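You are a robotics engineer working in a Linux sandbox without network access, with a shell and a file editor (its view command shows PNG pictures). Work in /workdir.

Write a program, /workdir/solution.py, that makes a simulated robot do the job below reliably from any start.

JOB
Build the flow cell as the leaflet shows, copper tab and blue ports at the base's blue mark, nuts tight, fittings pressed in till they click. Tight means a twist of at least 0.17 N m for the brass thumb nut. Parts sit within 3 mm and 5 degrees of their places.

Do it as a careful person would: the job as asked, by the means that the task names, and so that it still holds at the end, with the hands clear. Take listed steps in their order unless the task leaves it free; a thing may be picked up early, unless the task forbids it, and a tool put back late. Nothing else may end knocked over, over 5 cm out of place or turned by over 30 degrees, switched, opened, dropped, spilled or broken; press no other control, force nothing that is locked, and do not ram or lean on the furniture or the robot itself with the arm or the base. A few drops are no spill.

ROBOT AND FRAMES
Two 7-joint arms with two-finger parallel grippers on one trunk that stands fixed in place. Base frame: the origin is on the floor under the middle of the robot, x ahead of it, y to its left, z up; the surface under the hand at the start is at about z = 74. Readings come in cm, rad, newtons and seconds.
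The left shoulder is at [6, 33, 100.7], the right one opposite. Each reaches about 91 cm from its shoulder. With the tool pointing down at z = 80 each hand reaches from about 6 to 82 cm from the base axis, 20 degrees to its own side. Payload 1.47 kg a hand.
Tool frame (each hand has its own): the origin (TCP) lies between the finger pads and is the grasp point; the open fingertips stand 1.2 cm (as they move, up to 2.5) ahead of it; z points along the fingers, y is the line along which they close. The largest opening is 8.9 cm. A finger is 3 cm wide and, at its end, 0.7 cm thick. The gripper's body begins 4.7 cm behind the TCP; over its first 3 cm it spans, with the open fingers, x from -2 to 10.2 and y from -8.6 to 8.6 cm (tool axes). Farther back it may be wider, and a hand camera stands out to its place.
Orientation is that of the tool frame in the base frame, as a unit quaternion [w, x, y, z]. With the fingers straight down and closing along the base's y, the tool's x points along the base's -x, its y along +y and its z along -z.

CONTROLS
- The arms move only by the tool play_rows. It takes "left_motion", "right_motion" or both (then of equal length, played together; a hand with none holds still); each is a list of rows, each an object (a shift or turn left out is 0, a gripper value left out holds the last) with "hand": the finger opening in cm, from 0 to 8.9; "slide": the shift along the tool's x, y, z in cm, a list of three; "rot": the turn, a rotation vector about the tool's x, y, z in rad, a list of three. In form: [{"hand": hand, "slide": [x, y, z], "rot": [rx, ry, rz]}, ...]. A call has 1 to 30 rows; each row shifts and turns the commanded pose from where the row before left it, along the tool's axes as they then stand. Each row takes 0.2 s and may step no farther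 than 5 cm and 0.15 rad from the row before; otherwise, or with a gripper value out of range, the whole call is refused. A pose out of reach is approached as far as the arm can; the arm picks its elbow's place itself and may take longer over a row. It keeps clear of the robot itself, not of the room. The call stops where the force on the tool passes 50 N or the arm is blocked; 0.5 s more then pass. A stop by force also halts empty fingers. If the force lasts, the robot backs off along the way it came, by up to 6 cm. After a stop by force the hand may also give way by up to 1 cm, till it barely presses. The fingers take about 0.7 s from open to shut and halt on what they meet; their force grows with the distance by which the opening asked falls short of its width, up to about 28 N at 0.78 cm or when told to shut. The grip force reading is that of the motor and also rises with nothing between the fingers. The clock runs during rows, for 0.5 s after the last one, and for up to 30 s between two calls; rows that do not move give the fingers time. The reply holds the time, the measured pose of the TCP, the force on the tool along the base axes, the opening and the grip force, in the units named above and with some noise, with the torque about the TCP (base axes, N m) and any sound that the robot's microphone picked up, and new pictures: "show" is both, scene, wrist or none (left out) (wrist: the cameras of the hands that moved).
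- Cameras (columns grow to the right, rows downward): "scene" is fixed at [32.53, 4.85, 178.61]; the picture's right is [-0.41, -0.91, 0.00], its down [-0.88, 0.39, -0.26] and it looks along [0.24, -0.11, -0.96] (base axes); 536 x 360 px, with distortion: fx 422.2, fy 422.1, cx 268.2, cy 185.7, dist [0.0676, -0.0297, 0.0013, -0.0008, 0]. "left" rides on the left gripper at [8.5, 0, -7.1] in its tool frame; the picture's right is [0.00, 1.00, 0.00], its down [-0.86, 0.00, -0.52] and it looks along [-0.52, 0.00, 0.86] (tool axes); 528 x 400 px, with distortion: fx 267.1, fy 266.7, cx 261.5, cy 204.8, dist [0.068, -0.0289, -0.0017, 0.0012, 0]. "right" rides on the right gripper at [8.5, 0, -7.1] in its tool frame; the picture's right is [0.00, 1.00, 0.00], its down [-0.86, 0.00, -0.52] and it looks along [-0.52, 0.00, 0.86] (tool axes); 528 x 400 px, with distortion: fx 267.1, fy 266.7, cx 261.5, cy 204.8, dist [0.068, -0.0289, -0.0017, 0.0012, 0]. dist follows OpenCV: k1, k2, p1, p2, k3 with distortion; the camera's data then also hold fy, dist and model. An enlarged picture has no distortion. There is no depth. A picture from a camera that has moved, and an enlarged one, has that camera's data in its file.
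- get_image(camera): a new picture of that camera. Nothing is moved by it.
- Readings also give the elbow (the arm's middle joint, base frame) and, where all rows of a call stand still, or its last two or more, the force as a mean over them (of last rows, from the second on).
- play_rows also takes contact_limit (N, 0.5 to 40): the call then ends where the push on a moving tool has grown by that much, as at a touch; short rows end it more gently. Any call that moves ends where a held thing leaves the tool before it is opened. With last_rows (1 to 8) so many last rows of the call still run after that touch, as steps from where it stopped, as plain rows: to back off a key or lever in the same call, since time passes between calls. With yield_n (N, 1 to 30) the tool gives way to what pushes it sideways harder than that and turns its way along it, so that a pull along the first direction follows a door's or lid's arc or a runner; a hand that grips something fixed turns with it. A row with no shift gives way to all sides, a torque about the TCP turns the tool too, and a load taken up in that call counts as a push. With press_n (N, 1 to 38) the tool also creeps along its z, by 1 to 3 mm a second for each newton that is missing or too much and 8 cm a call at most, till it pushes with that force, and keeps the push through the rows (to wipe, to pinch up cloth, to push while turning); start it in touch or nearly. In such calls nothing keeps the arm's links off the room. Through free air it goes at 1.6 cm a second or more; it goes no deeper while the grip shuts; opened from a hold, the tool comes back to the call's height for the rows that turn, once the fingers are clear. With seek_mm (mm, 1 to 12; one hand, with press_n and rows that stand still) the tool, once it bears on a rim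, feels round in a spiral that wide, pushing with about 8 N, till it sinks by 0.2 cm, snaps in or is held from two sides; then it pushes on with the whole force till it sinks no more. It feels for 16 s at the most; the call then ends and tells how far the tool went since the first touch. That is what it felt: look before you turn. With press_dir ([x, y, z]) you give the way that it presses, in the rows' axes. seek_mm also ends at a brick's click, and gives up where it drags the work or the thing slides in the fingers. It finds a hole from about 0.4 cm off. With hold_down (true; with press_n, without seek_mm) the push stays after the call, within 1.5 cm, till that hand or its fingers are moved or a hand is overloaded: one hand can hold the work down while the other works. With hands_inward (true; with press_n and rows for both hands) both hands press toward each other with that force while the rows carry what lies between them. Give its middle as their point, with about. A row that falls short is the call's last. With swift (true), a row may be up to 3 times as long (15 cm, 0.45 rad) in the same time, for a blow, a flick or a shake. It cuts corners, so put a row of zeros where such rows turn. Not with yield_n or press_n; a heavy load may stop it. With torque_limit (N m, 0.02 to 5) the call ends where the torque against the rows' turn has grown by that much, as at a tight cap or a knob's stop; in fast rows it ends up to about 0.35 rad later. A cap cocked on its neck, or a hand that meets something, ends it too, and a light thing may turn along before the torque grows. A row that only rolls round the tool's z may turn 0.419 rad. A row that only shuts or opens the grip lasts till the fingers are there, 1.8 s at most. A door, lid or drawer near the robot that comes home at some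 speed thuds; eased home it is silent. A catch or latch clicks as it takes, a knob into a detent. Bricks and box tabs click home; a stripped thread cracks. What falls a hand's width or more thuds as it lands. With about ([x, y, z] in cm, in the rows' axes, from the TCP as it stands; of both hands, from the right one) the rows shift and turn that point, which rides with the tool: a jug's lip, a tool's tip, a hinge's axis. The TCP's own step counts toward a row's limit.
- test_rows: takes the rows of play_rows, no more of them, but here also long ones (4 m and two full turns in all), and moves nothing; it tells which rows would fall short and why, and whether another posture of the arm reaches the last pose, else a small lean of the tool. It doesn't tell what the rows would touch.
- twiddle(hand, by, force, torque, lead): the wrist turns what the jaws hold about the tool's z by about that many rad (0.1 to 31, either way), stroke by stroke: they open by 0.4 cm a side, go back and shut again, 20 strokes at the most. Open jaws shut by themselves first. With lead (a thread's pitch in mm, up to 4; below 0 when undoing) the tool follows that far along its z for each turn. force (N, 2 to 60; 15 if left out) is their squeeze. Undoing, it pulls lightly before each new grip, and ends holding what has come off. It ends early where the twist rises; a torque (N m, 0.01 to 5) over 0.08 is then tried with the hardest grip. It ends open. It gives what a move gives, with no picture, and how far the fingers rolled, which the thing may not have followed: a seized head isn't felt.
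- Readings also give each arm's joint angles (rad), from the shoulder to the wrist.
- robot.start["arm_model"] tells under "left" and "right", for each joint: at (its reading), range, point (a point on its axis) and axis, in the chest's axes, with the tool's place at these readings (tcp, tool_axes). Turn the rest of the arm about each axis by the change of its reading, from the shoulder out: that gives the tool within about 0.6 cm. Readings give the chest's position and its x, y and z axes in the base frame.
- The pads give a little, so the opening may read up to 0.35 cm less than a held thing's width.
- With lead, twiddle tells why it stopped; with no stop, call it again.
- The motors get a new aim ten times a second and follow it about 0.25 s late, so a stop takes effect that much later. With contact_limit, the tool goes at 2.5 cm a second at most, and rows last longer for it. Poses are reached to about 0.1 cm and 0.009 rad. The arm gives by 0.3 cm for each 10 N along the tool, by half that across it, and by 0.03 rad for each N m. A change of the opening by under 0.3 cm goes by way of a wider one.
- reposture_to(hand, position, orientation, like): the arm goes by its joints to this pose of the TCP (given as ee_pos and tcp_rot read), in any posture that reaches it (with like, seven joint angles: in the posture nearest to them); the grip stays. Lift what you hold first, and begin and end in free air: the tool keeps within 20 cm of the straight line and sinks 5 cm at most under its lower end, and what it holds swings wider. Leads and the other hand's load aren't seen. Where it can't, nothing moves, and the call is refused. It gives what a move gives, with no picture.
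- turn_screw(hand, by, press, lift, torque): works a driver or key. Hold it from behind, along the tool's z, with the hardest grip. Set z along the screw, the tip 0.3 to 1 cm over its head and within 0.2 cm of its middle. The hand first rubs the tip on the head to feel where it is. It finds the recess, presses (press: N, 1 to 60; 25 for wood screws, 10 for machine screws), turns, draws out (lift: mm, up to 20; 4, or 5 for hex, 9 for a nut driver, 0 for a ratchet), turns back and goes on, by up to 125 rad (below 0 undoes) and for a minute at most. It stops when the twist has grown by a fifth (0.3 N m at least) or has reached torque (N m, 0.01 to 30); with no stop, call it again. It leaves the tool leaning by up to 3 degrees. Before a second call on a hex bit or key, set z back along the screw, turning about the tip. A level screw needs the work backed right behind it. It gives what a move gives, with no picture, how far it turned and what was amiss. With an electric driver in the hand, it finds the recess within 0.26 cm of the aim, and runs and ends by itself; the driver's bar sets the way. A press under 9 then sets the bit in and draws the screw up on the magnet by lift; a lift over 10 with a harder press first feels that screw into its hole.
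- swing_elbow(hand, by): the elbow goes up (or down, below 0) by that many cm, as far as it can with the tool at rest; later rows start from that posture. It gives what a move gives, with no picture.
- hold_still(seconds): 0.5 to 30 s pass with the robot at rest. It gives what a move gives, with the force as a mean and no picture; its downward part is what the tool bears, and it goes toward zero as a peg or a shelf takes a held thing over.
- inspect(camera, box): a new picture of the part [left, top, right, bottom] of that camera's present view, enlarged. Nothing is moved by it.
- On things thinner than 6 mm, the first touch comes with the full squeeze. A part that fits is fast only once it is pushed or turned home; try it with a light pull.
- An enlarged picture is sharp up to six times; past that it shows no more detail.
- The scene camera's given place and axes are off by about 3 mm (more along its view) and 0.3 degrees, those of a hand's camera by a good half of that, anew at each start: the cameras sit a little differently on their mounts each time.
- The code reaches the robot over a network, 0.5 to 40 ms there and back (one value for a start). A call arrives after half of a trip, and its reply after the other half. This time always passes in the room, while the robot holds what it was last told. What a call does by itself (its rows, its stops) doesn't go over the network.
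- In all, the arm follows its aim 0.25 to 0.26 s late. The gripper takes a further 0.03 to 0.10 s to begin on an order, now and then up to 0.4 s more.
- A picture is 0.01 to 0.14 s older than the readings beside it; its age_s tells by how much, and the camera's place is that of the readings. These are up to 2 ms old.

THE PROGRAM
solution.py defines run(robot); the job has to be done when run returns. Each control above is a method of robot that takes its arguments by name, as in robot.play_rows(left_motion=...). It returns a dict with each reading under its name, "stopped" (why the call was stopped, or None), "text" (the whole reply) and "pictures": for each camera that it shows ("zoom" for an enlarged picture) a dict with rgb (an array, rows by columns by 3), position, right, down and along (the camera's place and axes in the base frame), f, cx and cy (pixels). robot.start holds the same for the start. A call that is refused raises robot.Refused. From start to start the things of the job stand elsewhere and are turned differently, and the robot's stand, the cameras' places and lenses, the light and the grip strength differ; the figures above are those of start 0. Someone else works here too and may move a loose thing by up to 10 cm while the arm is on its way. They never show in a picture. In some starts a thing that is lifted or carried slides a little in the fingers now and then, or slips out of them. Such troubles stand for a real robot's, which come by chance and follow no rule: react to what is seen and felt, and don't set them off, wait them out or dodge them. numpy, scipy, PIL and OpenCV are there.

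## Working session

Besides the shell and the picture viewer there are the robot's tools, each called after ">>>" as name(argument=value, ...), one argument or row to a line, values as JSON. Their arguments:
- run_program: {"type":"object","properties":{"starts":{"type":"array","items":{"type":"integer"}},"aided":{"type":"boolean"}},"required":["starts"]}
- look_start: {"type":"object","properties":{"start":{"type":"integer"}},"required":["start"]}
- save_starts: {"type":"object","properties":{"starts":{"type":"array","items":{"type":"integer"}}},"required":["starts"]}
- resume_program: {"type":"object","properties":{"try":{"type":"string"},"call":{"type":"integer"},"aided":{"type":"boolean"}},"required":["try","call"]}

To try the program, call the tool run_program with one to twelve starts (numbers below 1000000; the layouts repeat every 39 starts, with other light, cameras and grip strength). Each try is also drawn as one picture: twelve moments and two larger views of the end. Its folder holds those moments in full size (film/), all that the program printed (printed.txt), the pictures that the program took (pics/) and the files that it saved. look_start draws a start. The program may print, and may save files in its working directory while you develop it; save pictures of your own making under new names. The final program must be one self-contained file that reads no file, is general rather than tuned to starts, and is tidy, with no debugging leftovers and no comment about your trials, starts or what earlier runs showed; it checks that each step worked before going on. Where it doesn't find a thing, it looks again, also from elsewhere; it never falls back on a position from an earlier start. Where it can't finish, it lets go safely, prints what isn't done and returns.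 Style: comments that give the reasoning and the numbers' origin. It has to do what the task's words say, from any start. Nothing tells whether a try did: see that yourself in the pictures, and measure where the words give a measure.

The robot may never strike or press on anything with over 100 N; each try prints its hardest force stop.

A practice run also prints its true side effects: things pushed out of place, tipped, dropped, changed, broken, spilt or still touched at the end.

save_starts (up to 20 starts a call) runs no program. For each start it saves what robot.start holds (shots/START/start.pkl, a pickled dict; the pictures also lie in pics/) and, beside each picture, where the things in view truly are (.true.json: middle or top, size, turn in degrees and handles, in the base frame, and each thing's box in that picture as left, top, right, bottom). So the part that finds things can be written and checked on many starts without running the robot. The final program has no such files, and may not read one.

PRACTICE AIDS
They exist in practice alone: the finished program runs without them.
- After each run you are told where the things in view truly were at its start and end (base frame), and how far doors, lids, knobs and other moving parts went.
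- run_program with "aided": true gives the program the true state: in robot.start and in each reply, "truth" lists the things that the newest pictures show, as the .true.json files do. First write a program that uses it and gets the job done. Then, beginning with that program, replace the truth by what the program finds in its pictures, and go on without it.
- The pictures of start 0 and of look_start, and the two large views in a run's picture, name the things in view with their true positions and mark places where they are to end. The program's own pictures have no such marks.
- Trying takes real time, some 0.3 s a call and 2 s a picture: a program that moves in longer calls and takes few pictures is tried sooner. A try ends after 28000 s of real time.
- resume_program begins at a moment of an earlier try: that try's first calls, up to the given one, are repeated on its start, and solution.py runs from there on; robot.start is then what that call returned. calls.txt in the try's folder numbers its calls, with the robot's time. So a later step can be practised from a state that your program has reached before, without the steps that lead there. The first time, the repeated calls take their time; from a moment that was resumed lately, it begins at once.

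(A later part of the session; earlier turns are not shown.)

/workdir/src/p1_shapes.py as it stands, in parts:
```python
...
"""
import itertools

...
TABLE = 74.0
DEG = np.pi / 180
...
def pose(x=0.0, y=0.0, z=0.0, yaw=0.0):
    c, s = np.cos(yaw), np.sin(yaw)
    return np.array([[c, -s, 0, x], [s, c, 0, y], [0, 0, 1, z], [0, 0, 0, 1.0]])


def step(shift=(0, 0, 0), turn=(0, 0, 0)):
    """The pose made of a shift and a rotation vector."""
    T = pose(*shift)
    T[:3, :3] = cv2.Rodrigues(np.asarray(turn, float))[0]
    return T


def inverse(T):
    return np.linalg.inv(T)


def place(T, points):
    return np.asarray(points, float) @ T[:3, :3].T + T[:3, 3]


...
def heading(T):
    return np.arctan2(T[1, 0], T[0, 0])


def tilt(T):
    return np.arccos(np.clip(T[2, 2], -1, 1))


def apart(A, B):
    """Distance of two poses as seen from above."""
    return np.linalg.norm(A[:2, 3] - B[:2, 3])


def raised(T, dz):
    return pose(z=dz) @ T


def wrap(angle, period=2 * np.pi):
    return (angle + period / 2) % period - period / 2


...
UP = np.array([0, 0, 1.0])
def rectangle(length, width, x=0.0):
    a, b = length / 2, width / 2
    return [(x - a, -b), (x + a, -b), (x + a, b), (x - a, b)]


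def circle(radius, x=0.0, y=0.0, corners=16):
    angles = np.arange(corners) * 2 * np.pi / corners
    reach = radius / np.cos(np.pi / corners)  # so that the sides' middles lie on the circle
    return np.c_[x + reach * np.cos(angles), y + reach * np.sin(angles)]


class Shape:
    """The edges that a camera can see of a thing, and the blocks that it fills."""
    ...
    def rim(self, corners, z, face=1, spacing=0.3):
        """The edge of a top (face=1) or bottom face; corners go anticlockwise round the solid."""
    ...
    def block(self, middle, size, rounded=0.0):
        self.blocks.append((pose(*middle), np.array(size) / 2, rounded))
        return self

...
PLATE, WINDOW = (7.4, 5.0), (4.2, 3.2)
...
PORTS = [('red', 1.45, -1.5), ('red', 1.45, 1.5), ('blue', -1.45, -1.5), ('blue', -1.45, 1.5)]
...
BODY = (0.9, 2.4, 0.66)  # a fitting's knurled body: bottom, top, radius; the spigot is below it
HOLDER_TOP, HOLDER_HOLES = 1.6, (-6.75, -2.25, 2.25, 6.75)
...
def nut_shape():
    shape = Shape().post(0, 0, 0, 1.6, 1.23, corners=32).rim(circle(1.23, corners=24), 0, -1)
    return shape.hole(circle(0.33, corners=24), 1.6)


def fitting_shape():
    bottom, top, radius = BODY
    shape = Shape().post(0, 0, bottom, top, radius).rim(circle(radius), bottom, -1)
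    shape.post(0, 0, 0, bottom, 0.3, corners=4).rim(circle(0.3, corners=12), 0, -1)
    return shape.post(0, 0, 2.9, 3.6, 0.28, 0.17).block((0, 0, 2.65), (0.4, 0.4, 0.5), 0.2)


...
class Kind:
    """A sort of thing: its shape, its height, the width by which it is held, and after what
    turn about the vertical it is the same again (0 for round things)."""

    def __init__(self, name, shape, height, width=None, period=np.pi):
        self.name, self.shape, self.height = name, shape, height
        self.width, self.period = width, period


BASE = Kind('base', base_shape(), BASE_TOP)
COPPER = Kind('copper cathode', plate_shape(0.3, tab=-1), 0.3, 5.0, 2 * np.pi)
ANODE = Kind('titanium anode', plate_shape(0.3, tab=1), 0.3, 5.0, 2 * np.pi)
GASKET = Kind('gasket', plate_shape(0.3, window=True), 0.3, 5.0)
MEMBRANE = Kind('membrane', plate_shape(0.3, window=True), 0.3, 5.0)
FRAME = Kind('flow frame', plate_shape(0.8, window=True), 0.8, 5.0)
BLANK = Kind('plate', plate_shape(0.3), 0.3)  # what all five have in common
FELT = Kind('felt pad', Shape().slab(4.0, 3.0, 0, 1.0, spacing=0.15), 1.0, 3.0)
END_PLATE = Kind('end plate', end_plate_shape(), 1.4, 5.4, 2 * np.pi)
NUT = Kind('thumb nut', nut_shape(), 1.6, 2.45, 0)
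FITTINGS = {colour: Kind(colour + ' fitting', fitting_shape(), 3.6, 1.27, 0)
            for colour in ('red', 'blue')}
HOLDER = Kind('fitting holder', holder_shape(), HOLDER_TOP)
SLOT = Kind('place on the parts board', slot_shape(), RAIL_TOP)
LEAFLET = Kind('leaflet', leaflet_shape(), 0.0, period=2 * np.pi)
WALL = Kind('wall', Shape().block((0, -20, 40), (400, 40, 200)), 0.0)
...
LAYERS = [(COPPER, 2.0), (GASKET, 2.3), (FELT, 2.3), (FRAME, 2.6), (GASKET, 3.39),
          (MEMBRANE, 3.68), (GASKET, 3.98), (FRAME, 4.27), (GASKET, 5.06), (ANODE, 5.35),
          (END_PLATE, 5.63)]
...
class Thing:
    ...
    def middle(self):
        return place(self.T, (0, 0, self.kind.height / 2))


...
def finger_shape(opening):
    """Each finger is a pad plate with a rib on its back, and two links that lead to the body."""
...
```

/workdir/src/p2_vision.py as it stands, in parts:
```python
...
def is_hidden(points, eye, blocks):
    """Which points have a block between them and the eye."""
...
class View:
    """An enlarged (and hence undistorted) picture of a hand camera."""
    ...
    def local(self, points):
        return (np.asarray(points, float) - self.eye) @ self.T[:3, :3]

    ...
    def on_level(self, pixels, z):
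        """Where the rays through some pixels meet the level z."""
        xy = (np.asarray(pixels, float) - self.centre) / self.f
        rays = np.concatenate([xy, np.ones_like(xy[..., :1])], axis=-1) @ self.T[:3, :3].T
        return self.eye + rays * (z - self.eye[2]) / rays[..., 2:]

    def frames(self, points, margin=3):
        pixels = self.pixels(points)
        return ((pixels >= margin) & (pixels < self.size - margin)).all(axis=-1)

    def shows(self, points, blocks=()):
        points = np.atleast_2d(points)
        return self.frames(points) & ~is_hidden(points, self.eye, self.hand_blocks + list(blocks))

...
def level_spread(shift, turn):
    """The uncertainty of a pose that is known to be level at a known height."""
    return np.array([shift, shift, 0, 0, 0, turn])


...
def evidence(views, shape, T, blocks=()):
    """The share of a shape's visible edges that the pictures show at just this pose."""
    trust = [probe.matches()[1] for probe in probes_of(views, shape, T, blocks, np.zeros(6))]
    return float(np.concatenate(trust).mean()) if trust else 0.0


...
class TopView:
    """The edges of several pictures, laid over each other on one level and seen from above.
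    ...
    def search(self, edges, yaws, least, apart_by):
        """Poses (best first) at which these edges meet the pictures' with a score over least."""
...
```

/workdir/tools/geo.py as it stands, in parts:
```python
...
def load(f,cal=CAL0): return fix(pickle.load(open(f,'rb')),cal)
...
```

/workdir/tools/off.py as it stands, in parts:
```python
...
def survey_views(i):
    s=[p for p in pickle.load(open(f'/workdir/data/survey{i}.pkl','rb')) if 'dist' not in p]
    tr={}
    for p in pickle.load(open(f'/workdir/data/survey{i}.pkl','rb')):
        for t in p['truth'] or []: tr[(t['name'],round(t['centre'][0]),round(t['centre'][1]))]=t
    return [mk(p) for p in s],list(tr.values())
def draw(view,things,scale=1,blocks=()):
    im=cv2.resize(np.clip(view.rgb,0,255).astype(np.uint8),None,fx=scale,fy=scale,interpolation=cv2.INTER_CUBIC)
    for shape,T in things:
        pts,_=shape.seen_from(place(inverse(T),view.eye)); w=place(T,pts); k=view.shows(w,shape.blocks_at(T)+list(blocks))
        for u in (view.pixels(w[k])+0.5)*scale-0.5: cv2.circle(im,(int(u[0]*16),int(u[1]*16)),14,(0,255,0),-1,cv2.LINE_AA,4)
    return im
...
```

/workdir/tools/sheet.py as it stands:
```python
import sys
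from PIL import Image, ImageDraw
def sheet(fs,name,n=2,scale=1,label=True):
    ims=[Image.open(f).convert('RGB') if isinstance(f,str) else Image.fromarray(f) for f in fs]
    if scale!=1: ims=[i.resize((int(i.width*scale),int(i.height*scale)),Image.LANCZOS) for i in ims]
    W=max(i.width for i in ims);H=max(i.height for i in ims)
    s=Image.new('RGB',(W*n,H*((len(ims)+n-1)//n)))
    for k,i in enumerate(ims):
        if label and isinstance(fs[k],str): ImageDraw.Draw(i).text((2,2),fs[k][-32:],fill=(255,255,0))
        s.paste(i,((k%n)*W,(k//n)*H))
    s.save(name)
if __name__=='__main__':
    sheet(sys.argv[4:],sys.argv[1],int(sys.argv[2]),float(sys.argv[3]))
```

```bash
cd /workdir; cat > src/p3_finding.py <<'E'


# ---------------------------------------------------------------------------------------------
# Finding the things
# ---------------------------------------------------------------------------------------------

WORK_AREA = (27, 98, -62, 31)  # the bench from its front edge to the leaflet, wall to yellow tape


def blocks_of(things):
    return [block for thing in things for block in thing.blocks()]


def patch(x, y, z, size=(0.3, 0.3, 0)):
    """A small grid of points at which to take a colour."""
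    return np.array([x, y, z]) + np.array(list(itertools.product((-1, 0, 1), repeat=3))) * size


def is_coloured(rgb, name):
    """Colours are relative to the grey of the bench, so that light and colour cast drop out.
    Each bound lies about midway between what the coloured parts and the grey ones measure."""
    r, g, b = np.moveaxis(rgb, -1, 0)
    if name == 'red':
        return (r > 1.6 * g) & (r > 1.6 * b) & (g < 1.25 * b) & (r > 0.25)
    if name == 'blue':
        return (b > 1.6 * r) & (b > 1.35 * g) & (b > 0.25)
    if name == 'brass':
        return (r > 2.0 * b) & (g > 1.5 * b) & (r > 0.25)
    return r > 1.3 * b  # orange, even where it glares


def silhouette(view, blocks, corner, size, fine=3):
    """The share of each pixel of a part of the picture that some blocks would cover."""
    angles = (np.arange(12) + 0.5) * np.pi / 6
    around = np.c_[np.cos(angles), np.sin(angles)]
    image = np.zeros((size * fine, size * fine), np.uint8)
    for B, half, rounded in blocks:
        ring = np.sign(around) * (half[:2] - rounded) + rounded * around
        points = np.concatenate([np.c_[ring, np.full(12, z)] for z in (-half[2], half[2])])
        pixels = (view.pixels(place(B, points)) - corner + 0.5) * fine - 0.5
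        cv2.fillConvexPoly(image, cv2.convexHull(np.rint(pixels).astype(np.int32)), 255)
    return cv2.resize(image, (size, size), interpolation=cv2.INTER_AREA) / 255


def lying(kind, x, y, floor, yaw):
    """The pose of a round thing on its side, with the middle of its body over x, y."""
    return pose(x, y, floor + kind.width / 2, yaw) @ step(turn=(0, np.pi / 2, 0)) @ pose(z=-kind.middle)


class Finder:
    """Finds things in a set of pictures.  What it has found hides and excludes what it seeks next."""

    def __init__(self, views, grey, known=()):
        self.views, self.grey, self.known = views, grey, list(known)

    def colour(self, points):
        """Glare only adds light, so the darkest of the views shows a thing's own colour best."""
        seen = [view.colour(points, blocks_of(self.known)) for view in self.views]
        return min((rgb / self.grey for rgb in seen if rgb is not None), key=sum, default=np.ones(3))

    def is_taken(self, point):
        """Whether a point lies in or under something that is already known."""
        return is_hidden(point[None], point + 100 * UP, blocks_of(self.known))[0]

    def keep(self, things, wanted):
        """Takes the best of these things, as many of each kind as are wanted and one a place."""
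        kept, wanted = [], list(wanted)
        for thing in sorted(things, key=lambda thing: -thing.score):
            if thing.kind in wanted and not self.is_taken(thing.middle()):
                wanted.remove(thing.kind)
                kept.append(thing)
                self.known.append(thing)
        return kept

    def fitted(self, kind, T, spread):
        return Thing(kind, *fit(self.views, kind.shape, T, spread, blocks_of(self.known)))

    def level_things(self, kind, foot, most):
        """Things with the outline of one kind that stand level, with their foot at a given height."""
        edges = kind.shape.edges
        edges = edges[(np.abs(edges[:, 0, 2] - kind.height - 0.2) < 0.25) & (edges[:, 2, 2] > 0)]
        size = np.linalg.norm(edges[:, 0, :2], axis=1).max()
        cell = max(0.14, size / 32)
        top = TopView(self.views, foot + kind.height, WORK_AREA, cell)
        tops = [T for T, _ in top.search(edges, np.arange(0, np.pi, 2 * cell / size), 0.33, size / 2)
                if not self.is_taken(T[:3, 3] - 0.15 * UP)]
        things = [self.fitted(kind, raised(T, -kind.height), level_spread(0.25, 0.04)) for T in tops[:most]]
        return [thing for thing in things if thing.score > 0.4]

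    def foot_lines(self, length, yaw, region):
        """Long straight edges on the bench, nearest first; the others lie on what stands there."""
        edges = Shape().rim([(0, -length / 2), (0, length / 2)], 0).edges
        top = TopView(self.views, TABLE + 0.2, region, 0.2)
        lines = top.search(edges, yaw + np.arange(-12, 12.1, 0.5) * DEG, 0.3, 0.3)
        lines = lines and top.search(edges, [heading(lines[0][0])], 0.7 * lines[0][1], 0.3)
        return sorted((T for T, _ in lines), key=lambda T: T[:2, 3] @ T[:2, 0])

    def wall(self):
        lines = self.foot_lines(30, -np.pi / 2, (30, 80, -72, -42))
        return [Thing(WALL, T @ pose(yaw=np.pi / 2)) for T in lines[:1]]

    def leaflet(self):
        return [self.fitted(LEAFLET, T, [0.5, 2, 0.2, 0, 0.05, 0.01])
                for T in self.foot_lines(42, 0, (70, 98, -50, 36))[:6]]

    def end_plates(self, foot):
        def rings(T):
            return sum(is_coloured(self.colour(place(T, np.c_[circle(0.78, x, y), [1.4] * 16])), name)
                       for name, x, y in PORTS)

        return [Thing(END_PLATE, T, thing.score) for thing in self.level_things(END_PLATE, foot, 4)
                for T in (thing.T, thing.T @ pose(yaw=np.pi)) if rings(T) >= 2]

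    def shown(self, corners, T):
        """How well the pictures show a rim on a thin plate's top."""
        return evidence(self.views, Shape().rim(corners, 0.3), T, blocks_of(self.known))

    def with_tab(self, kind, T):
        """T or its half turn, whichever puts the kind's tab where the pictures show one."""
        tab = rectangle(2.4, 1.6, -4.9 if kind is COPPER else 4.9)
        return max((T, T @ pose(yaw=np.pi)), key=lambda T: self.shown(tab, T))

    def sort_plate(self, T):
        """Tells the five sorts of plate apart by colour and window."""
        corners = [patch(x, y, 0.3) for x in (-2.9, 2.9) for y in (-1.5, 1.5)]
        rgb = self.colour(place(T, np.concatenate(corners)))
        if rgb.mean() < 0.8:  # gaskets measure up to 0.6 of the bench's grey, the others 1.1 or more
            return GASKET
        if self.shown(rectangle(*WINDOW), T) > 0.3:
            return MEMBRANE if is_coloured(rgb, 'orange') else FRAME
        return COPPER if is_coloured(rgb, 'orange') else ANODE

    def plates(self, foot):
        found = []
        for thickness in (0.3, 0.8):  # a frame's top lies higher than that of the others
            for blank in self.level_things(BLANK, foot + thickness - 0.3, 14):
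                kind = self.sort_plate(blank.T)
                if kind.height == thickness:
                    T = self.with_tab(kind, blank.T) if kind in (COPPER, ANODE) else blank.T
                    found.append(self.fitted(kind, raised(T, 0.3 - thickness), level_spread(0.15, 0.02)))
        return [plate for plate in found if plate.score > 0.42]

    def felts(self, foot):
        def is_dark(pad):
            spots = [patch(x, y, 1.0) for x in (-1.2, 0, 1.2) for y in (-0.8, 0.8)]
            return max(self.colour(place(pad.T, spot)).mean() for spot in spots) < 0.8

        return [pad for pad in self.level_things(FELT, foot, 12) if is_dark(pad)]

    def floor_under(self, x, y):
        """The top of what a small thing would rest on at this place."""
        tops = [B[2, 3] + half[2] for B, half, _ in blocks_of(self.known)
                if (np.abs(place(inverse(B), (x, y, TABLE))[:2]) < half[:2]).all() and B[2, 3] < TABLE + 3]
        return max(tops, default=TABLE)

    def postures(self, kind, view, pixel):
        """The ways in which a round thing may stand or lie so that its middle shows at a pixel."""
        floor = self.floor_under(*view.on_level(pixel, TABLE + 2)[:2])
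        middle = kind.middle + 0.15 * (kind is not NUT)  # the barb draws the colour's middle up
        x, y, _ = view.on_level(pixel, floor + middle)
        yield pose(x, y, floor)
        for holder in (thing for thing in self.known if thing.kind is HOLDER and kind is not NUT):
            foot = TABLE + HOLDER_TOP - BODY[0]
            T = pose(*view.on_level(pixel, foot + middle)[:2], foot)
            if min(apart(T, holder.T @ pose(x)) for x in HOLDER_HOLES) < 0.8:
                yield T
        x, y, _ = view.on_level(pixel, floor + kind.width / 2)
        for yaw in np.arange(24) * 15 * DEG:
            yield lying(kind, x, y, floor, yaw) @ pose(z=kind.middle - middle)

    def overlap(self, kind, T, masks):
        """How well the coloured part of a round thing covers the patches of its colour."""
        blocks = [(T @ B, half, rounded) for B, half, rounded in kind.shape.blocks if B[2, 3] > 0.6]
        middle, shares = place(T, (0, 0, kind.middle)), []
        for view, mask in zip(self.views, masks):
            if view.shows(middle + patch(0, 0, 0, (1, 1, 0)), blocks_of(self.known)).mean() > 0.85:
                scale = view.f / view.local(middle)[2]
                size, centre = 2 * int(2.4 * scale) + 1, np.rint(view.pixels(middle))
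                model = silhouette(view, blocks, centre - size // 2, size)
                near = cv2.dilate(model, np.ones((int(0.8 * scale) | 1,) * 2))  # not its neighbours
                seen = cv2.getRectSubPix(mask, (size, size), tuple(centre)) * near
                shares.append(np.minimum(model, seen).sum() / np.maximum(model, seen).sum())
        return np.mean(shares) if shares else 0.0

    def round_things(self, kind):
        """Nuts or fittings, upright or on their side, found by their colour and their outline."""
        masks = [is_coloured(view.rgb / self.grey, kind.colour).astype(np.uint8) for view in self.views]
        found = []
        for view, mask in zip(self.views, masks):
            _, _, sizes, centres = cv2.connectedComponentsWithStats(mask)
            for area, pixel in zip(sizes[1:, cv2.CC_STAT_AREA], centres[1:]):
                point = view.on_level(pixel, TABLE + 1.2)
                area = area * (view.local(point)[2] / view.f / kind.width) ** 2
                solid = blocks_of(thing for thing in self.known if thing.kind not in (HOLDER, SLOT))
                if 0.4 < area < 3.5 and point[1] < WORK_AREA[3] and view.shows(point, solid)[0]:
                    found.append(max((Thing(kind, T, self.overlap(kind, T, masks))
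                                      for T in self.postures(kind, view, pixel)), key=lambda t: t.score))
        return [thing for thing in found if thing.score > 0.5]
E
python3 - <<'E'
s=open('/workdir/src/p1_shapes.py').read()
s=s.replace('''    """A sort of thing: its shape, its height, the width by which it is held, and after what
    turn about the vertical it is the same again (0 for round things)."""

    def __init__(self, name, shape, height, width=None, period=np.pi):
        self.name, self.shape, self.height = name, shape, height
        self.width, self.period = width, period
''','''    """A sort of thing: its shape, its height, the width by which it is held, after what turn
    about the vertical it is the same again (0 for round things), and the height of its middle."""

    def __init__(self, name, shape, height, width=None, period=np.pi, middle=None, colour=None):
        self.name, self.shape, self.height, self.width = name, shape, height, width
        self.period, self.middle, self.colour = period, middle or height / 2, colour
''')
s=s.replace("NUT = Kind('thumb nut', nut_shape(), 1.6, 2.45, 0)","NUT = Kind('thumb nut', nut_shape(), 1.6, 2.45, 0, colour='brass')")
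s=s.replace("fitting_shape(), 3.6, 1.27, 0)","fitting_shape(), 3.6, 1.27, 0, 1.65, colour)")
s=s.replace("(0, 0, self.kind.height / 2))","(0, 0, self.kind.middle))")
open('/workdir/src/p1_shapes.py','w').write(s)
E
cat > /tmp/a.py <<'E'
exec(open('/workdir/tools/off.py').read())
NAMES={'base':'cell base','copper cathode':'copper cathode','titanium anode':'titanium anode','gasket':'black gasket','membrane':'orange membrane','flow frame':'white flow frame','felt pad':'carbon felt pad','end plate':'cell end plate','thumb nut':'brass thumb nut'}
for i in map(int,sys.argv[1:]):
    v,tr=survey_views(i); t0=time.time()
    grey=np.median(np.concatenate([x.rgb[::4,::4].reshape(-1,3) for x in v]),axis=0)
    F=Finder(v,grey); w=F.keep(F.wall(),[WALL]); l=F.keep(F.leaflet(),[LEAFLET]); F.keep(F.level_things(BASE,TABLE,4),[BASE]); F.keep(F.end_plates(TABLE),[END_PLATE]); h=F.keep(F.level_things(HOLDER,TABLE,4),[HOLDER]); F.keep(F.plates(75.5),[k for k,_ in LAYERS]); F.keep(F.felts(TABLE),[FELT])
    t1=time.time(); R=[]
    for k,n in((NUT,4),(FITTINGS['red'],2),(FITTINGS['blue'],2)): R+=F.keep(F.round_things(k),[k]*(n+1))
    out=[]; used=set()
    for t in F.known:
        if t.kind.name not in NAMES: continue
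        c=[(np.linalg.norm(t.T[:2,3]-u['centre'][:2]),k) for k,u in enumerate(tr) if u['name']==NAMES[t.kind.name]]
        d,k=min(c) if c else (99,-1)
        dy=wrap(heading(t.T)-tr[k]['yaw']*DEG,np.pi)/DEG if t.kind.period else 0
        if d>1.9 or abs(dy)>5 or (d>0.7 and t.kind not in(COPPER,ANODE)): out.append(f'FALSE {t.kind.name} {t.T[:2,3]} {d:.1f} {dy:.0f} {t.score:.2f}')
        else: used.add(k)
    out+=['MISS '+u['name'] for k,u in enumerate(tr) if k not in used and u['name'] in NAMES.values()]
    print(i,'wall %.1f %.1f'%(w[0].T[1,3],heading(w[0].T)/DEG),'leaf %.1f %.1f %.2f'%(*l[0].T[:2,3],l[0].score),out,' '.join('%s%s%.2f'%(t.kind.name[0],'L' if tilt(t.T)>1 else 'H' if t.T[2,3]>74.3 else '',t.score) for t in R),'%.0f+%.0fs'%(t1-t0,time.time()-t1),flush=True)
    pickle.dump([(t.kind.name,t.T,t.score) for t in F.known],open(f'/workdir/data/known{i}.pkl','wb'))
E
(OMP_NUM_THREADS=1 python3 /tmp/a.py 0 1 2 3 4 5 6 7 8 9 > /tmp/o1 2>&1 & OMP_NUM_THREADS=1 python3 /tmp/a.py 10 11 12 13 14 15 16 17 18 19 > /tmp/o2 2>&1; wait); cat /tmp/o1 /tmp/o2
```

```text
0 wall -54.4 0.0 leaf 79.7 -11.3 0.92 [] t0.89 t0.88 t0.87 t0.67 r0.92 r0.91 b0.90 bH0.82 15+7s
1 wall -48.6 0.0 leaf 82.4 -7.5 0.89 ['FALSE thumb nut [ 73.882 -17.11 ] 0.8 0 0.87', 'MISS brass thumb nut'] t0.88 t0.87 tL0.87 t0.80 rH0.92 r0.91 bL0.80 bH0.77 15+6s
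2 wall -48.4 0.0 leaf 79.6 -8.7 0.86 [] t0.88 t0.86 tL0.69 t0.62 r0.92 r0.89 b0.91 b0.88 16+9s
3 wall -49.2 0.0 leaf 80.2 -11.1 0.76 ['FALSE thumb nut [ 63.761 -12.341] 0.8 0 0.68', 'FALSE thumb nut [ 62.531 -21.752] 0.8 0 0.68', 'MISS brass thumb nut', 'MISS brass thumb nut'] t0.85 t0.82 tL0.68 tL0.68 r0.92 r0.83 r0.58 b0.79 bH0.70 16+7s
4 wall -48.8 0.0 leaf 79.1 -11.6 0.91 ['FALSE thumb nut [ 63.661 -17.775] 1.0 0 0.73', 'MISS brass thumb nut'] t0.90 t0.90 t0.88 tL0.73 r0.89 r0.88 b0.92 bH0.65 bH0.58 13+7s
5 wall -49.0 -1.0 leaf 80.5 -6.0 0.88 [] t0.84 t0.80 t0.77 t0.68 r0.83 r0.81 b0.93 b0.83 14+7s
6 wall -49.6 0.0 leaf 79.2 -6.6 0.77 [] t0.86 t0.84 t0.82 t0.66 r0.92 r0.91 b0.82 b0.80 15+7s
7 wall -49.0 0.0 leaf 78.4 -6.1 0.86 ['FALSE thumb nut [ 65.912 -22.877] 1.1 0 0.86', 'MISS brass thumb nut'] t0.92 t0.88 t0.88 tL0.86 rH0.88 rH0.65 rH0.64 b0.83 b0.83 13+8s
8 wall -49.2 0.0 leaf 78.3 -11.4 0.87 ['FALSE thumb nut [ 48.638 -32.654] 0.9 0 0.84', 'FALSE thumb nut [ 52.609 -22.443] 0.7 0 0.83', 'MISS brass thumb nut', 'MISS brass thumb nut'] t0.88 tL0.84 tL0.83 t0.81 r0.92 rH0.91 b0.88 bH0.82 15+6s
9 wall -48.8 0.0 leaf 79.5 -9.0 0.85 [] t0.88 t0.87 t0.87 t0.64 r0.92 r0.90 b0.86 bL0.78 16+9s
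10 wall -48.4 0.0 leaf 79.7 -12.9 0.88 [] t0.89 t0.88 t0.88 t0.86 r0.94 r0.90 b0.88 b0.87 16+7s
11 wall -48.4 0.0 leaf 77.7 -21.0 0.68 [] t0.91 t0.90 t0.87 t0.68 r0.92 rL0.67 rL0.57 b0.89 bL0.63 16+8s
12 wall -58.8 -0.5 leaf 80.9 -10.5 0.73 [] t0.91 t0.90 t0.90 t0.90 r0.91 r0.90 b0.83 bL0.78 bL0.71 15+6s
13 wall -49.4 0.0 leaf 79.3 -9.8 0.85 [] t0.89 t0.89 t0.89 t0.69 r0.93 rH0.89 b0.92 b0.85 16+6s
14 wall -48.6 0.0 leaf 81.1 -8.7 0.91 [] t0.89 t0.87 t0.85 t0.75 rH0.91 r0.89 b0.86 b0.84 13+7s
15 wall -49.2 0.0 leaf 84.2 -8.7 0.81 [] t0.90 t0.84 t0.81 t0.81 r0.91 r0.87 r0.57 b0.94 b0.84 15+9s
16 wall -58.8 0.0 leaf 79.0 -20.4 0.98 ['FALSE thumb nut [ 74.714 -51.288] 0.7 0 0.89', 'MISS brass thumb nut'] t0.91 t0.90 tL0.89 t0.88 rH0.92 rH0.90 bH0.83 bH0.82 bL0.70 15+7s
17 wall -49.4 -1.0 leaf 80.2 -7.1 0.87 ['FALSE thumb nut [ 57.485 -43.769] 0.9 0 0.87', 'FALSE thumb nut [ 54.331 -23.205] 0.9 0 0.85', 'FALSE thumb nut [ 63.192 -22.235] 0.8 0 0.78', 'MISS brass thumb nut', 'MISS brass thumb nut', 'MISS brass thumb nut'] t0.89 tL0.87 tL0.85 tL0.78 r0.86 rL0.57 bL0.77 b0.76 13+8s
18 wall -54.2 0.0 leaf 84.1 -15.2 0.84 [] t0.92 t0.90 t0.85 t0.80 r0.92 r0.90 b0.90 b0.84 15+7s
19 wall -48.2 0.0 leaf 77.5 -9.9 0.96 [] t0.91 t0.90 t0.88 t0.88 r0.90 rH0.85 b0.82 bH0.75 16+8s
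```

```bash
cd /workdir; cat > /tmp/b.py <<'E'
exec(open('/workdir/tools/off.py').read())
KS={k.name:k for k in (BASE,END_PLATE,HOLDER,LEAFLET,NUT,FELT,*PLATES,*FITTINGS.values())}
ims=[]
for i,ks in eval(sys.argv[1]):
    v,tr=survey_views(i); th=[(KS[n].shape,T) for n,T,s in pickle.load(open(f'data/known{i}.pkl','rb')) if n in KS and ('fitt' in n or 'leaf' in n)]
    ims+=[draw(v[k],th) for k in ks]
sheet(ims,'pics/a.png',3)
E
python3 /tmp/b.py "((11,(1,2,3)),(17,(1,2,3)),(15,(2,3)),(16,(2,)))"
```

```text
(no output)
```

View /workdir/pics/a.png

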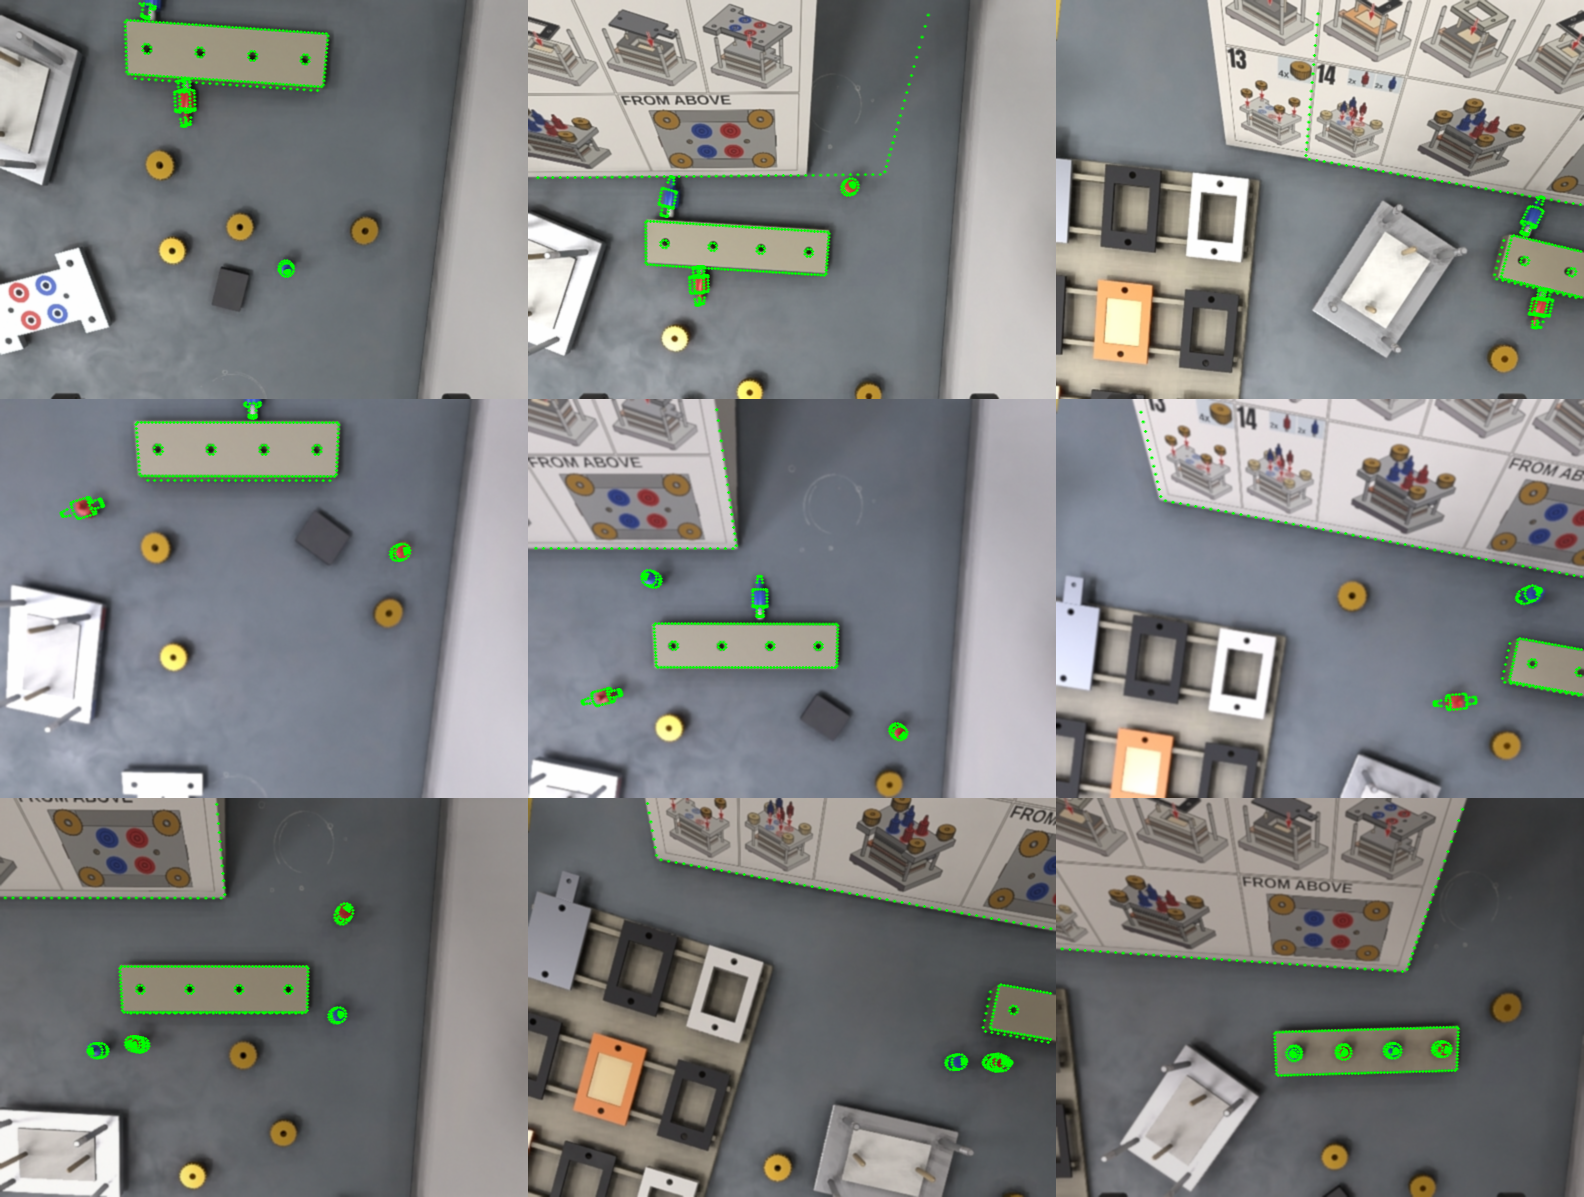

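```bash
cd /workdir; python3 - <<'E'
s=open('src/p3_finding.py').read()
s=s.replace('''        return [self.fitted(LEAFLET, T, [0.5, 2, 0.2, 0, 0.05, 0.01])
                for T in self.foot_lines(42, 0, (70, 98, -50, 36))[:6]]
''','''        # The foot line says little about where the board ends, so several places along it are tried.
        return [self.fitted(LEAFLET, T @ pose(y=along), [0.5, 3, 0.2, 0, 0.05, 0.01])
                for T in self.foot_lines(42, 0, (70, 98, -50, 36))[:2] for along in (-12, -6, 0, 6, 12)]
''')
s=s.replace('''        return is_hidden(point[None], point + 100 * UP, blocks_of(self.known))[0]
''','''        return is_hidden(patch(*point), point + 100 * UP, blocks_of(self.known)).any()
''')
s=s[:s.index('    def postures(')]+'''    def postures(self, kind, view, pixel):
        """The ways in which a round thing may stand and lie so that its middle shows at a pixel."""
        floor = self.floor_under(*view.on_level(pixel, TABLE + 2)[:2])
        middle = kind.middle + 0.15 * (kind is not NUT)  # the barb draws the colour's middle up
        standing = pose(*view.on_level(pixel, floor + middle)[:2], floor)
        for holder in (thing for thing in self.known if thing.kind is HOLDER and kind is not NUT):
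            foot = TABLE + HOLDER_TOP - BODY[0]
            T = pose(*view.on_level(pixel, foot + middle)[:2], foot)
            if min(apart(T, holder.T @ pose(x)) for x in HOLDER_HOLES) < 0.8:
                standing = T
        x, y, _ = view.on_level(pixel, floor + kind.width / 2)
        return standing, [lying(kind, x, y, floor, yaw) @ pose(z=kind.middle - middle)
                          for yaw in np.arange(18) * 20 * DEG]

    def overlap(self, kind, T, masks):
        """How well the coloured part of a round thing covers the patches of its colour."""
        blocks = [(T @ B, half, rounded) for B, half, rounded in kind.shape.blocks if B[2, 3] > 0.6]
        middle, shares = place(T, (0, 0, kind.middle)), []
        for view, mask in zip(self.views, masks):
            if view.shows(patch(*middle, (1, 1, 0)), blocks_of(self.known)).mean() > 0.85:
                scale = view.f / view.local(middle)[2]
                size, centre = 2 * int(2.4 * scale) + 1, np.rint(view.pixels(middle))
                model = silhouette(view, blocks, centre - size // 2, size)
                near = cv2.dilate(model, np.ones((int(0.9 * scale) | 1,) * 2))  # not its neighbours
                seen = cv2.getRectSubPix(mask, (size, size), tuple(centre)) * near + 1e-6
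                # Views disagree by a few mm, so the outlines are compared with their middles joined.
                shift = np.subtract(ndimage.center_of_mass(model), ndimage.center_of_mass(seen))
                seen = ndimage.shift(seen, shift, order=1)
                share = np.minimum(model, seen).sum() / np.maximum(model, seen).sum()
                shares.append(share * np.exp(-shift @ shift / scale ** 2))
        return np.mean(shares) if shares else 0.0

    def round_things(self, kind):
        """Nuts or fittings, upright or on their side, found by their colour and their outline."""
        masks = [is_coloured(view.rgb / self.grey, kind.colour).astype(np.uint8) for view in self.views]
        solid = blocks_of(thing for thing in self.known if thing.kind not in (HOLDER, SLOT))
        found = []
        for view, mask in zip(self.views, masks):
            _, _, sizes, centres = cv2.connectedComponentsWithStats(mask)
            for area, pixel in zip(sizes[1:, cv2.CC_STAT_AREA], centres[1:]):
                point = view.on_level(pixel, TABLE + 1.2)
                area = area * (view.local(point)[2] / view.f / kind.width) ** 2
                if 0.4 < area < 3.5 and point[1] < WORK_AREA[3] and view.shows(point, solid)[0]:
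                    standing, on_side = self.postures(kind, view, pixel)
                    on_side = max(on_side, key=lambda T: self.overlap(kind, T, masks))
                    found += [self.fitted(kind, standing, level_spread(0.2, 0)),
                              self.fitted(kind, on_side, [0, 0.2, 0.2, 0.1, 0, 0])]
        for thing in found:
            thing.score = np.sqrt(thing.score) * self.overlap(kind, thing.T, masks)
        return [thing for thing in found if thing.score > 0.35]
'''
open('src/p3_finding.py','w').write(s)
s=open('/tmp/a.py').read()
s=s.replace("for k,n in((NUT,4),(FITTINGS['red'],2),(FITTINGS['blue'],2)): R+=F.keep(F.round_things(k),[k]*(n+1))","""
    for k,n in((NUT,4),(FITTINGS['red'],2),(FITTINGS['blue'],2)):
        c=F.round_things(k); r=F.keep(c,[k]*(n+1)); R+=r
        for t in r: t.alt=max([u.score for u in c if apart(u.T,t.T)<3 and (tilt(u.T)>1)!=(tilt(t.T)>1)],default=0)""").replace("R=[]\n    \n","R=[]\n").replace("'%s%s%.2f'%(","'%s%s%.2f/%.2f'%(").replace("else '',t.score) for t in R","else '',t.score,t.alt) for t in R")
open('/tmp/a.py','w').write(s)
E
(OMP_NUM_THREADS=1 python3 /tmp/a.py 0 1 2 3 4 5 6 7 8 9 > /tmp/o1 2>&1 & OMP_NUM_THREADS=1 python3 /tmp/a.py 10 11 12 13 14 15 16 17 18 19 > /tmp/o2 2>&1; wait); cat /tmp/o1 /tmp/o2
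```

```text
0 wall -54.4 0.0 leaf 79.7 -11.3 0.92 [] t0.81/0.47 t0.78/0.52 t0.77/0.53 t0.59/0.39 r0.82/0.00 r0.78/0.00 b0.78/0.00 bH0.70/0.00 17+12s
1 wall -48.6 0.0 leaf 82.3 -6.9 0.88 [] t0.85/0.53 t0.85/0.53 t0.78/0.48 t0.73/0.45 rH0.78/0.00 r0.74/0.00 bH0.68/0.00 bL0.65/0.44 b0.44/0.65 16+9s
2 wall -48.4 0.0 leaf 79.6 -8.7 0.86 [] t0.86/0.50 t0.84/0.53 t0.62/0.43 t0.55/0.00 r0.77/0.00 r0.75/0.00 b0.79/0.00 b0.76/0.00 16+10s
3 wall -49.2 0.0 leaf 80.2 -11.1 0.76 [] t0.81/0.50 t0.72/0.48 t0.53/0.40 t0.51/0.41 r0.74/0.00 r0.70/0.00 b0.65/0.00 b0.62/0.00 15+12s
4 wall -48.8 0.0 leaf 79.1 -11.6 0.91 [] t0.85/0.53 t0.84/0.49 t0.84/0.50 t0.67/0.41 r0.80/0.00 r0.77/0.00 b0.76/0.00 b0.76/0.00 16+11s
5 wall -49.0 -1.0 leaf 80.5 -6.0 0.88 [] t0.81/0.52 t0.60/0.45 t0.60/0.43 t0.51/0.41 r0.75/0.00 r0.73/0.00 b0.83/0.00 b0.67/0.00 16+13s
6 wall -49.6 0.0 leaf 79.4 7.6 0.77 [] t0.80/0.49 t0.76/0.47 t0.68/0.47 t0.55/0.38 r0.75/0.00 r0.72/0.00 b0.67/0.00 b0.66/0.00 16+17s
7 wall -49.0 0.0 leaf 78.4 -6.1 0.86 [] t0.83/0.49 t0.82/0.47 t0.81/0.48 t0.76/0.53 rH0.79/0.00 r0.79/0.00 b0.76/0.00 b0.72/0.00 15+14s
8 wall -49.2 0.0 leaf 78.3 -11.4 0.87 [] t0.84/0.52 t0.68/0.51 t0.66/0.48 t0.66/0.54 rH0.79/0.00 r0.78/0.00 b0.76/0.00 bH0.73/0.00 19+11s
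9 wall -48.8 0.0 leaf 79.5 -9.1 0.85 [] t0.86/0.52 t0.82/0.54 t0.80/0.55 t0.59/0.38 r0.81/0.00 r0.79/0.00 b0.77/0.00 bL0.68/0.37 b0.37/0.68 15+14s
10 wall -48.4 0.0 leaf 79.7 -12.9 0.88 [] t0.83/0.50 t0.82/0.55 t0.82/0.49 t0.81/0.52 r0.79/0.00 r0.78/0.00 b0.77/0.00 b0.76/0.00 17+11s
11 wall -48.4 0.0 leaf 77.6 -13.8 0.78 [] t0.77/0.48 t0.73/0.49 t0.70/0.44 t0.46/0.36 r0.77/0.00 rL0.60/0.00 b0.74/0.00 bL0.55/0.00 16+11s
12 wall -58.8 -0.5 leaf 80.9 -10.5 0.74 [] t0.84/0.51 t0.84/0.49 t0.82/0.50 t0.80/0.48 r0.80/0.00 r0.79/0.00 bL0.67/0.52 b0.65/0.00 b0.52/0.67 16+7s
13 wall -49.4 0.0 leaf 79.3 -9.8 0.84 [] t0.79/0.52 t0.77/0.48 t0.75/0.49 t0.58/0.40 r0.77/0.00 rH0.75/0.00 b0.77/0.00 b0.74/0.00 15+9s
14 wall -48.6 0.0 leaf 81.1 -8.7 0.91 [] t0.86/0.51 t0.83/0.53 t0.80/0.49 t0.67/0.38 r0.79/0.00 rH0.79/0.00 b0.74/0.00 b0.73/0.00 16+12s
15 wall -49.2 0.0 leaf 84.2 -8.7 0.80 [] t0.83/0.48 t0.68/0.47 t0.65/0.45 t0.64/0.44 r0.78/0.00 r0.71/0.00 b0.75/0.00 b0.72/0.00 17+16s
16 wall -58.8 0.0 leaf 79.0 -20.4 0.98 [] t0.85/0.53 t0.79/0.52 t0.75/0.54 t0.74/0.50 rH0.79/0.00 rH0.79/0.00 bH0.70/0.00 bH0.68/0.00 bL0.41/0.00 16+11s
17 wall -49.4 -1.0 leaf 80.2 -7.1 0.87 [] t0.76/0.42 t0.71/0.50 t0.71/0.53 t0.60/0.46 r0.73/0.00 r0.61/0.00 bL0.64/0.43 b0.61/0.00 b0.43/0.64 15+12s
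18 wall -54.2 0.0 leaf 84.1 -15.2 0.84 [] t0.83/0.48 t0.75/0.52 t0.70/0.47 t0.68/0.46 r0.79/0.00 r0.77/0.00 b0.75/0.00 b0.74/0.00 19+13s
19 wall -48.2 0.0 leaf 77.5 -9.9 0.96 [] t0.81/0.48 t0.79/0.50 t0.76/0.48 t0.72/0.46 r0.77/0.00 rH0.69/0.00 b0.63/0.00 bH0.61/0.00 16+12s
```

```bash
cd /workdir; python3 - <<'E'
s=open('src/p3_finding.py').read()
s=s.replace('''        return [self.fitted(LEAFLET, T @ pose(y=along), [0.5, 3, 0.2, 0, 0.05, 0.01])
                for T in self.foot_lines(42, 0, (70, 98, -50, 36))[:2] for along in (-12, -6, 0, 6, 12)]
''','''        boards = [self.fitted(LEAFLET, T @ pose(y=along), [0.5, 3, 0.2, 0, 0.05, 0.01])
                  for T in self.foot_lines(42, 0, (70, 98, -50, 36))[:2] for along in (-12, -6, 0, 6, 12)]
        for board in boards:  # a board whose end is out of view has explained less
            points = place(board.T, LEAFLET.shape.edges[:, 0])
            board.score *= np.any([view.frames(points) for view in self.views], axis=0).mean() ** 0.5
        return boards
''')
s=s[:s.index('    def round_things(')]+'''    def round_thing(self, kind, view, pixel, masks):
        """The posture that best explains a patch of colour, by its edges and its outline."""
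        standing, on_side = self.postures(kind, view, pixel)
        on_side = max(on_side, key=lambda T: self.overlap(kind, T, masks))
        choices = [self.fitted(kind, standing, level_spread(0.2, 0)),
                   self.fitted(kind, on_side, [0, 0.2, 0.2, 0.1, 0, 0])]
        for thing in choices:
            thing.score = np.sqrt(thing.score) * self.overlap(kind, thing.T, masks)
        return max(choices, key=lambda thing: thing.score)

    def round_things(self, kind):
        """Nuts or fittings, upright or on their side, found by their colour."""
        masks = [is_coloured(view.rgb / self.grey, kind.colour).astype(np.uint8) for view in self.views]
        solid = blocks_of(thing for thing in self.known if thing.kind not in (HOLDER, SLOT))
        found = []
        for view, mask in zip(self.views, masks):
            _, _, sizes, centres = cv2.connectedComponentsWithStats(mask)
            for area, pixel in zip(sizes[1:, cv2.CC_STAT_AREA], centres[1:]):
                point = view.on_level(pixel, TABLE + 1.2)
                area = area * (view.local(point)[2] / view.f / kind.width) ** 2
                if 0.4 < area < 3.5 and point[1] < WORK_AREA[3] and view.shows(point, solid)[0]:
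                    found.append(self.round_thing(kind, view, pixel, masks))
        return [thing for thing in found if thing.score > 0.38]
'''
open('src/p3_finding.py','w').write(s)
E
cat > src/p4_arm.py <<'E'


# ---------------------------------------------------------------------------------------------
# An arm: where it can go without touching anything, and its moves
# ---------------------------------------------------------------------------------------------

CAMERA = pose(8.5, 0, -7.1)  # the hand camera in the tool frame: its right, down and forward
CAMERA[:3, :3] = np.array([[0, 1, 0], [-0.8561, 0, -0.5168], [-0.5168, 0, 0.8561]]).T
FOCAL, CENTRE, PICTURE = 267.0, np.array([262, 203]), np.array([528, 400])


def tool(yaw, pitch=0.0):
    """Fingers down with the camera on the side that yaw points to.  A positive pitch tips the
    fingers toward that side too, which brings the camera up and the wrist back."""
    return pose(yaw=yaw) @ step(turn=(np.pi, 0, 0)) @ step(turn=(0, pitch, 0))


def box_points(blocks, spacing):
    """Points on the surfaces of some blocks."""
    clouds = []
    for B, half, rounded in blocks:
        axes = [np.linspace(-h, h, int(2 * h / spacing) + 2) for h in half]
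        grid = np.stack(np.meshgrid(*axes), axis=-1).reshape(-1, 3)
        grid = grid[(np.abs(grid) > half - 1e-6).any(axis=1)]
        if rounded:
            grid[:, :2] *= np.minimum(1, rounded / (np.linalg.norm(grid[:, :2], axis=1) + 1e-9))[:, None]
        clouds.append(place(B, grid))
    return np.concatenate(clouds)


def distances(points, blocks, within=6.0):
    """Each point's distance to the nearest block (below 0 inside one), up to a limit."""
    nearest = np.full(len(points), within)
    middle, reach = points.mean(axis=0), np.linalg.norm(np.ptp(points, axis=0)) + within
    for B, half, rounded in blocks:
        if np.linalg.norm(np.maximum(np.abs((middle - B[:3, 3]) @ B[:3, :3]) - half, 0)) < reach:
            out = np.abs((points - B[:3, 3]) @ B[:3, :3]) - half
            flat = out[:, :2] + rounded
            side = np.linalg.norm(np.maximum(flat, 0), axis=1) + np.minimum(flat.max(axis=1), 0) - rounded
            gap = np.hypot(np.maximum(side, 0), np.maximum(out[:, 2], 0))
            nearest = np.minimum(nearest, gap + np.minimum(np.maximum(side, out[:, 2]), 0))
    return nearest


@functools.lru_cache(maxsize=None)
def hand_points(opening):
    """Points on the fingers, and points on the gripper's body, the camera and its cable box."""
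    body = Shape().block((0, 0, -5.1), (4.2, 10.2, 2.0)).block((0, 0, -10.5), (7.6, 10.2, 8.8))
    body.block((7.0, 0, -8.0), (6.6, 2.8, 4.2)).block((-4.6, 0, -10.3), (3.4, 3.2, 5.8))
    return box_points(finger_shape(opening).blocks, 0.45), box_points(body.blocks, 1.0)


class Chain:
    """An arm's joints, as robot.start describes them."""

    def __init__(self, start, name):
        model, chest = start['arm_model'][name], pose(*start['chest position'])
        chest[:3, :3] = np.transpose(start['chest axes'])
        self.rest, self.limits = np.array(model['at']), np.array(model['range'])
        self.points = place(chest, model['point'])
        self.axes = model['axis'] @ chest[:3, :3].T / np.linalg.norm(model['axis'], axis=1)[:, None]
        self.tool = pose(*model['tcp'])
        self.tool[:3, :3] = Rotation.from_matrix(np.transpose(model['tool_axes'])).as_matrix()
        self.tool, self.side = chest @ self.tool, 1 if name == 'left' else -1

    def forward(self, angles):
        """The tool's pose, and each joint's place and axis."""
        T, points, axes = np.eye(4), np.zeros((7, 3)), np.zeros((7, 3))
        for i, (point, axis) in enumerate(zip(self.points, self.axes)):
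            points[i], axes[i] = T[:3, :3] @ point + T[:3, 3], T[:3, :3] @ axis
            T[:3, :3] = cv2.Rodrigues(axes[i] * (angles[i] - self.rest[i]))[0] @ T[:3, :3]
            T[:3, 3] = points[i] - T[:3, :3] @ point
        return T @ self.tool, points, axes

    def solve(self, T, swivel):
        """Joint angles for a tool pose with the elbow up and joint 3 given, or None."""
        wrist = place(T, (0, 0, -24.7)) - self.points[0]
        if np.linalg.norm(wrist) > 76:
            return None
        bend = np.interp(np.linalg.norm(wrist), [20, 60, 74], [2.8, 1.4, 0.6])
        angles = np.array([-self.side * np.arctan2(wrist[1], wrist[0]), 1.5 - 0.8 * bend, swivel, bend, 0, 1.2, 0])
        for turn in range(30):
            S, points, axes = self.forward(angles)
            if turn == 0:
                roll = S[:3, :3].T @ T[:3, :3]
                angles[6] = np.arctan2(roll[1, 0] - roll[0, 1], roll[0, 0] + roll[1, 1])
                continue
            miss = np.r_[T[:3, 3] - S[:3, 3], 30 * cv2.Rodrigues(T[:3, :3] @ S[:3, :3].T)[0][:, 0]]
            if miss @ miss < 1e-3:
                break
            J = np.r_[np.cross(axes, S[:3, 3] - points).T, 30 * axes.T] * [1, 1, 0, 1, 1, 1, 1]
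            change = J.T @ np.linalg.solve(J @ J.T + 2 * np.eye(6), miss)
            angles += change * min(1, 0.4 / np.abs(change).max())
            angles[3] = max(angles[3], 0.5)  # at about 0.4 the arm is stretched straight
        else:
            return None
        angles[6] = wrap(angles[6])
        spare = np.minimum(angles - self.limits[:, 0], self.limits[:, 1] - angles)
        # With joint 6 near zero the wrist is straight and small moves need large turns.
        return angles if spare.min() > 0.2 and abs(angles[5]) > 0.25 else None

    def balls(self, angles):
        """Centres and radii of balls that cover the arm (sized in pictures from the other hand)."""
        T, P, A = self.forward(angles)
        forearm = [P[4] - reach * A[4] for reach in (12, 20, 28)]
        across = [P[3] + side * A[3] for side in (-7, -2, 2)] + [P[4] + side * A[5] for side in (-4.5, 1)]
        centres = [(P[1] + P[2]) / 2, P[2], *forearm, forearm[2] - 7 * A[3], forearm[0] - 4 * A[5],
                   *across, P[6], place(T, (0, 0, -23))]
        return np.array(centres), 5.5
E
sed -i 's/^import itertools/import functools\nimport itertools/' src/p1_shapes.py
cat > /tmp/b.py <<'E'
exec(open('/workdir/tools/off.py').read())
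st=pickle.load(open('shots/0/start.pkl','rb')); C=Chain(st,'right')
ims=[]
for p in pickle.load(open('runs/016_start0/arm.pkl','rb')):
    v=View(p,np.eye(4),[]); im=p['rgb'].copy(); q=np.array(p['q']); cs,r=C.balls(q); T,P,A=C.forward(q)
    for c in cs:
        cv2.circle(im,tuple(int(u) for u in v.pixels(c)),int(v.f*r/v.local(c)[2]),(255,0,0),1)
    for c in P: cv2.circle(im,tuple(int(u) for u in v.pixels(c)),3,(0,0,255),-1)
    for pts in hand_points(8.9):
        for u in v.pixels(place(T,pts)): cv2.circle(im,(int(u[0]),int(u[1])),0,(0,255,0),-1)
    ims.append(im); print(q)
sheet(ims,'pics/a.png',3)
t=time.time()
for z in (77,81,85,88):
    print(z,max(r for r in np.arange(66,76,0.25) if C.solve(pose(6+r*np.cos(0.4),-33+r*np.sin(0.4),z)@tool(0.3),0) is not None))
print(time.time()-t)
t=time.time(); print(C.solve(pose(58,-12,85)@tool(0.3),0),C.solve(pose(58,-12,85)@tool(0.3),-0.5),C.solve(pose(58,-12,85)@tool(2,0.5),0.5),time.time()-t)
E
python3 /tmp/b.py
```

```text
[ 0.805 -0.003  0.07   2.381  0.     0.764 -0.002]
[ 0.805 -0.003  0.07   2.381  0.     0.764 -0.002]
[ 0.805 -0.003  0.07   2.381  0.     0.764 -0.002]
77 72.25
81 72.25
85 71.75
88 71.25
2.180647611618042
[0.384 0.429 0.    1.821 0.    0.892 0.084] [ 0.822  0.48  -0.5    1.814  0.282  0.918 -0.103] [-0.207  0.565  0.5    1.745  0.274  1.006 -1.922] 0.014528512954711914
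```

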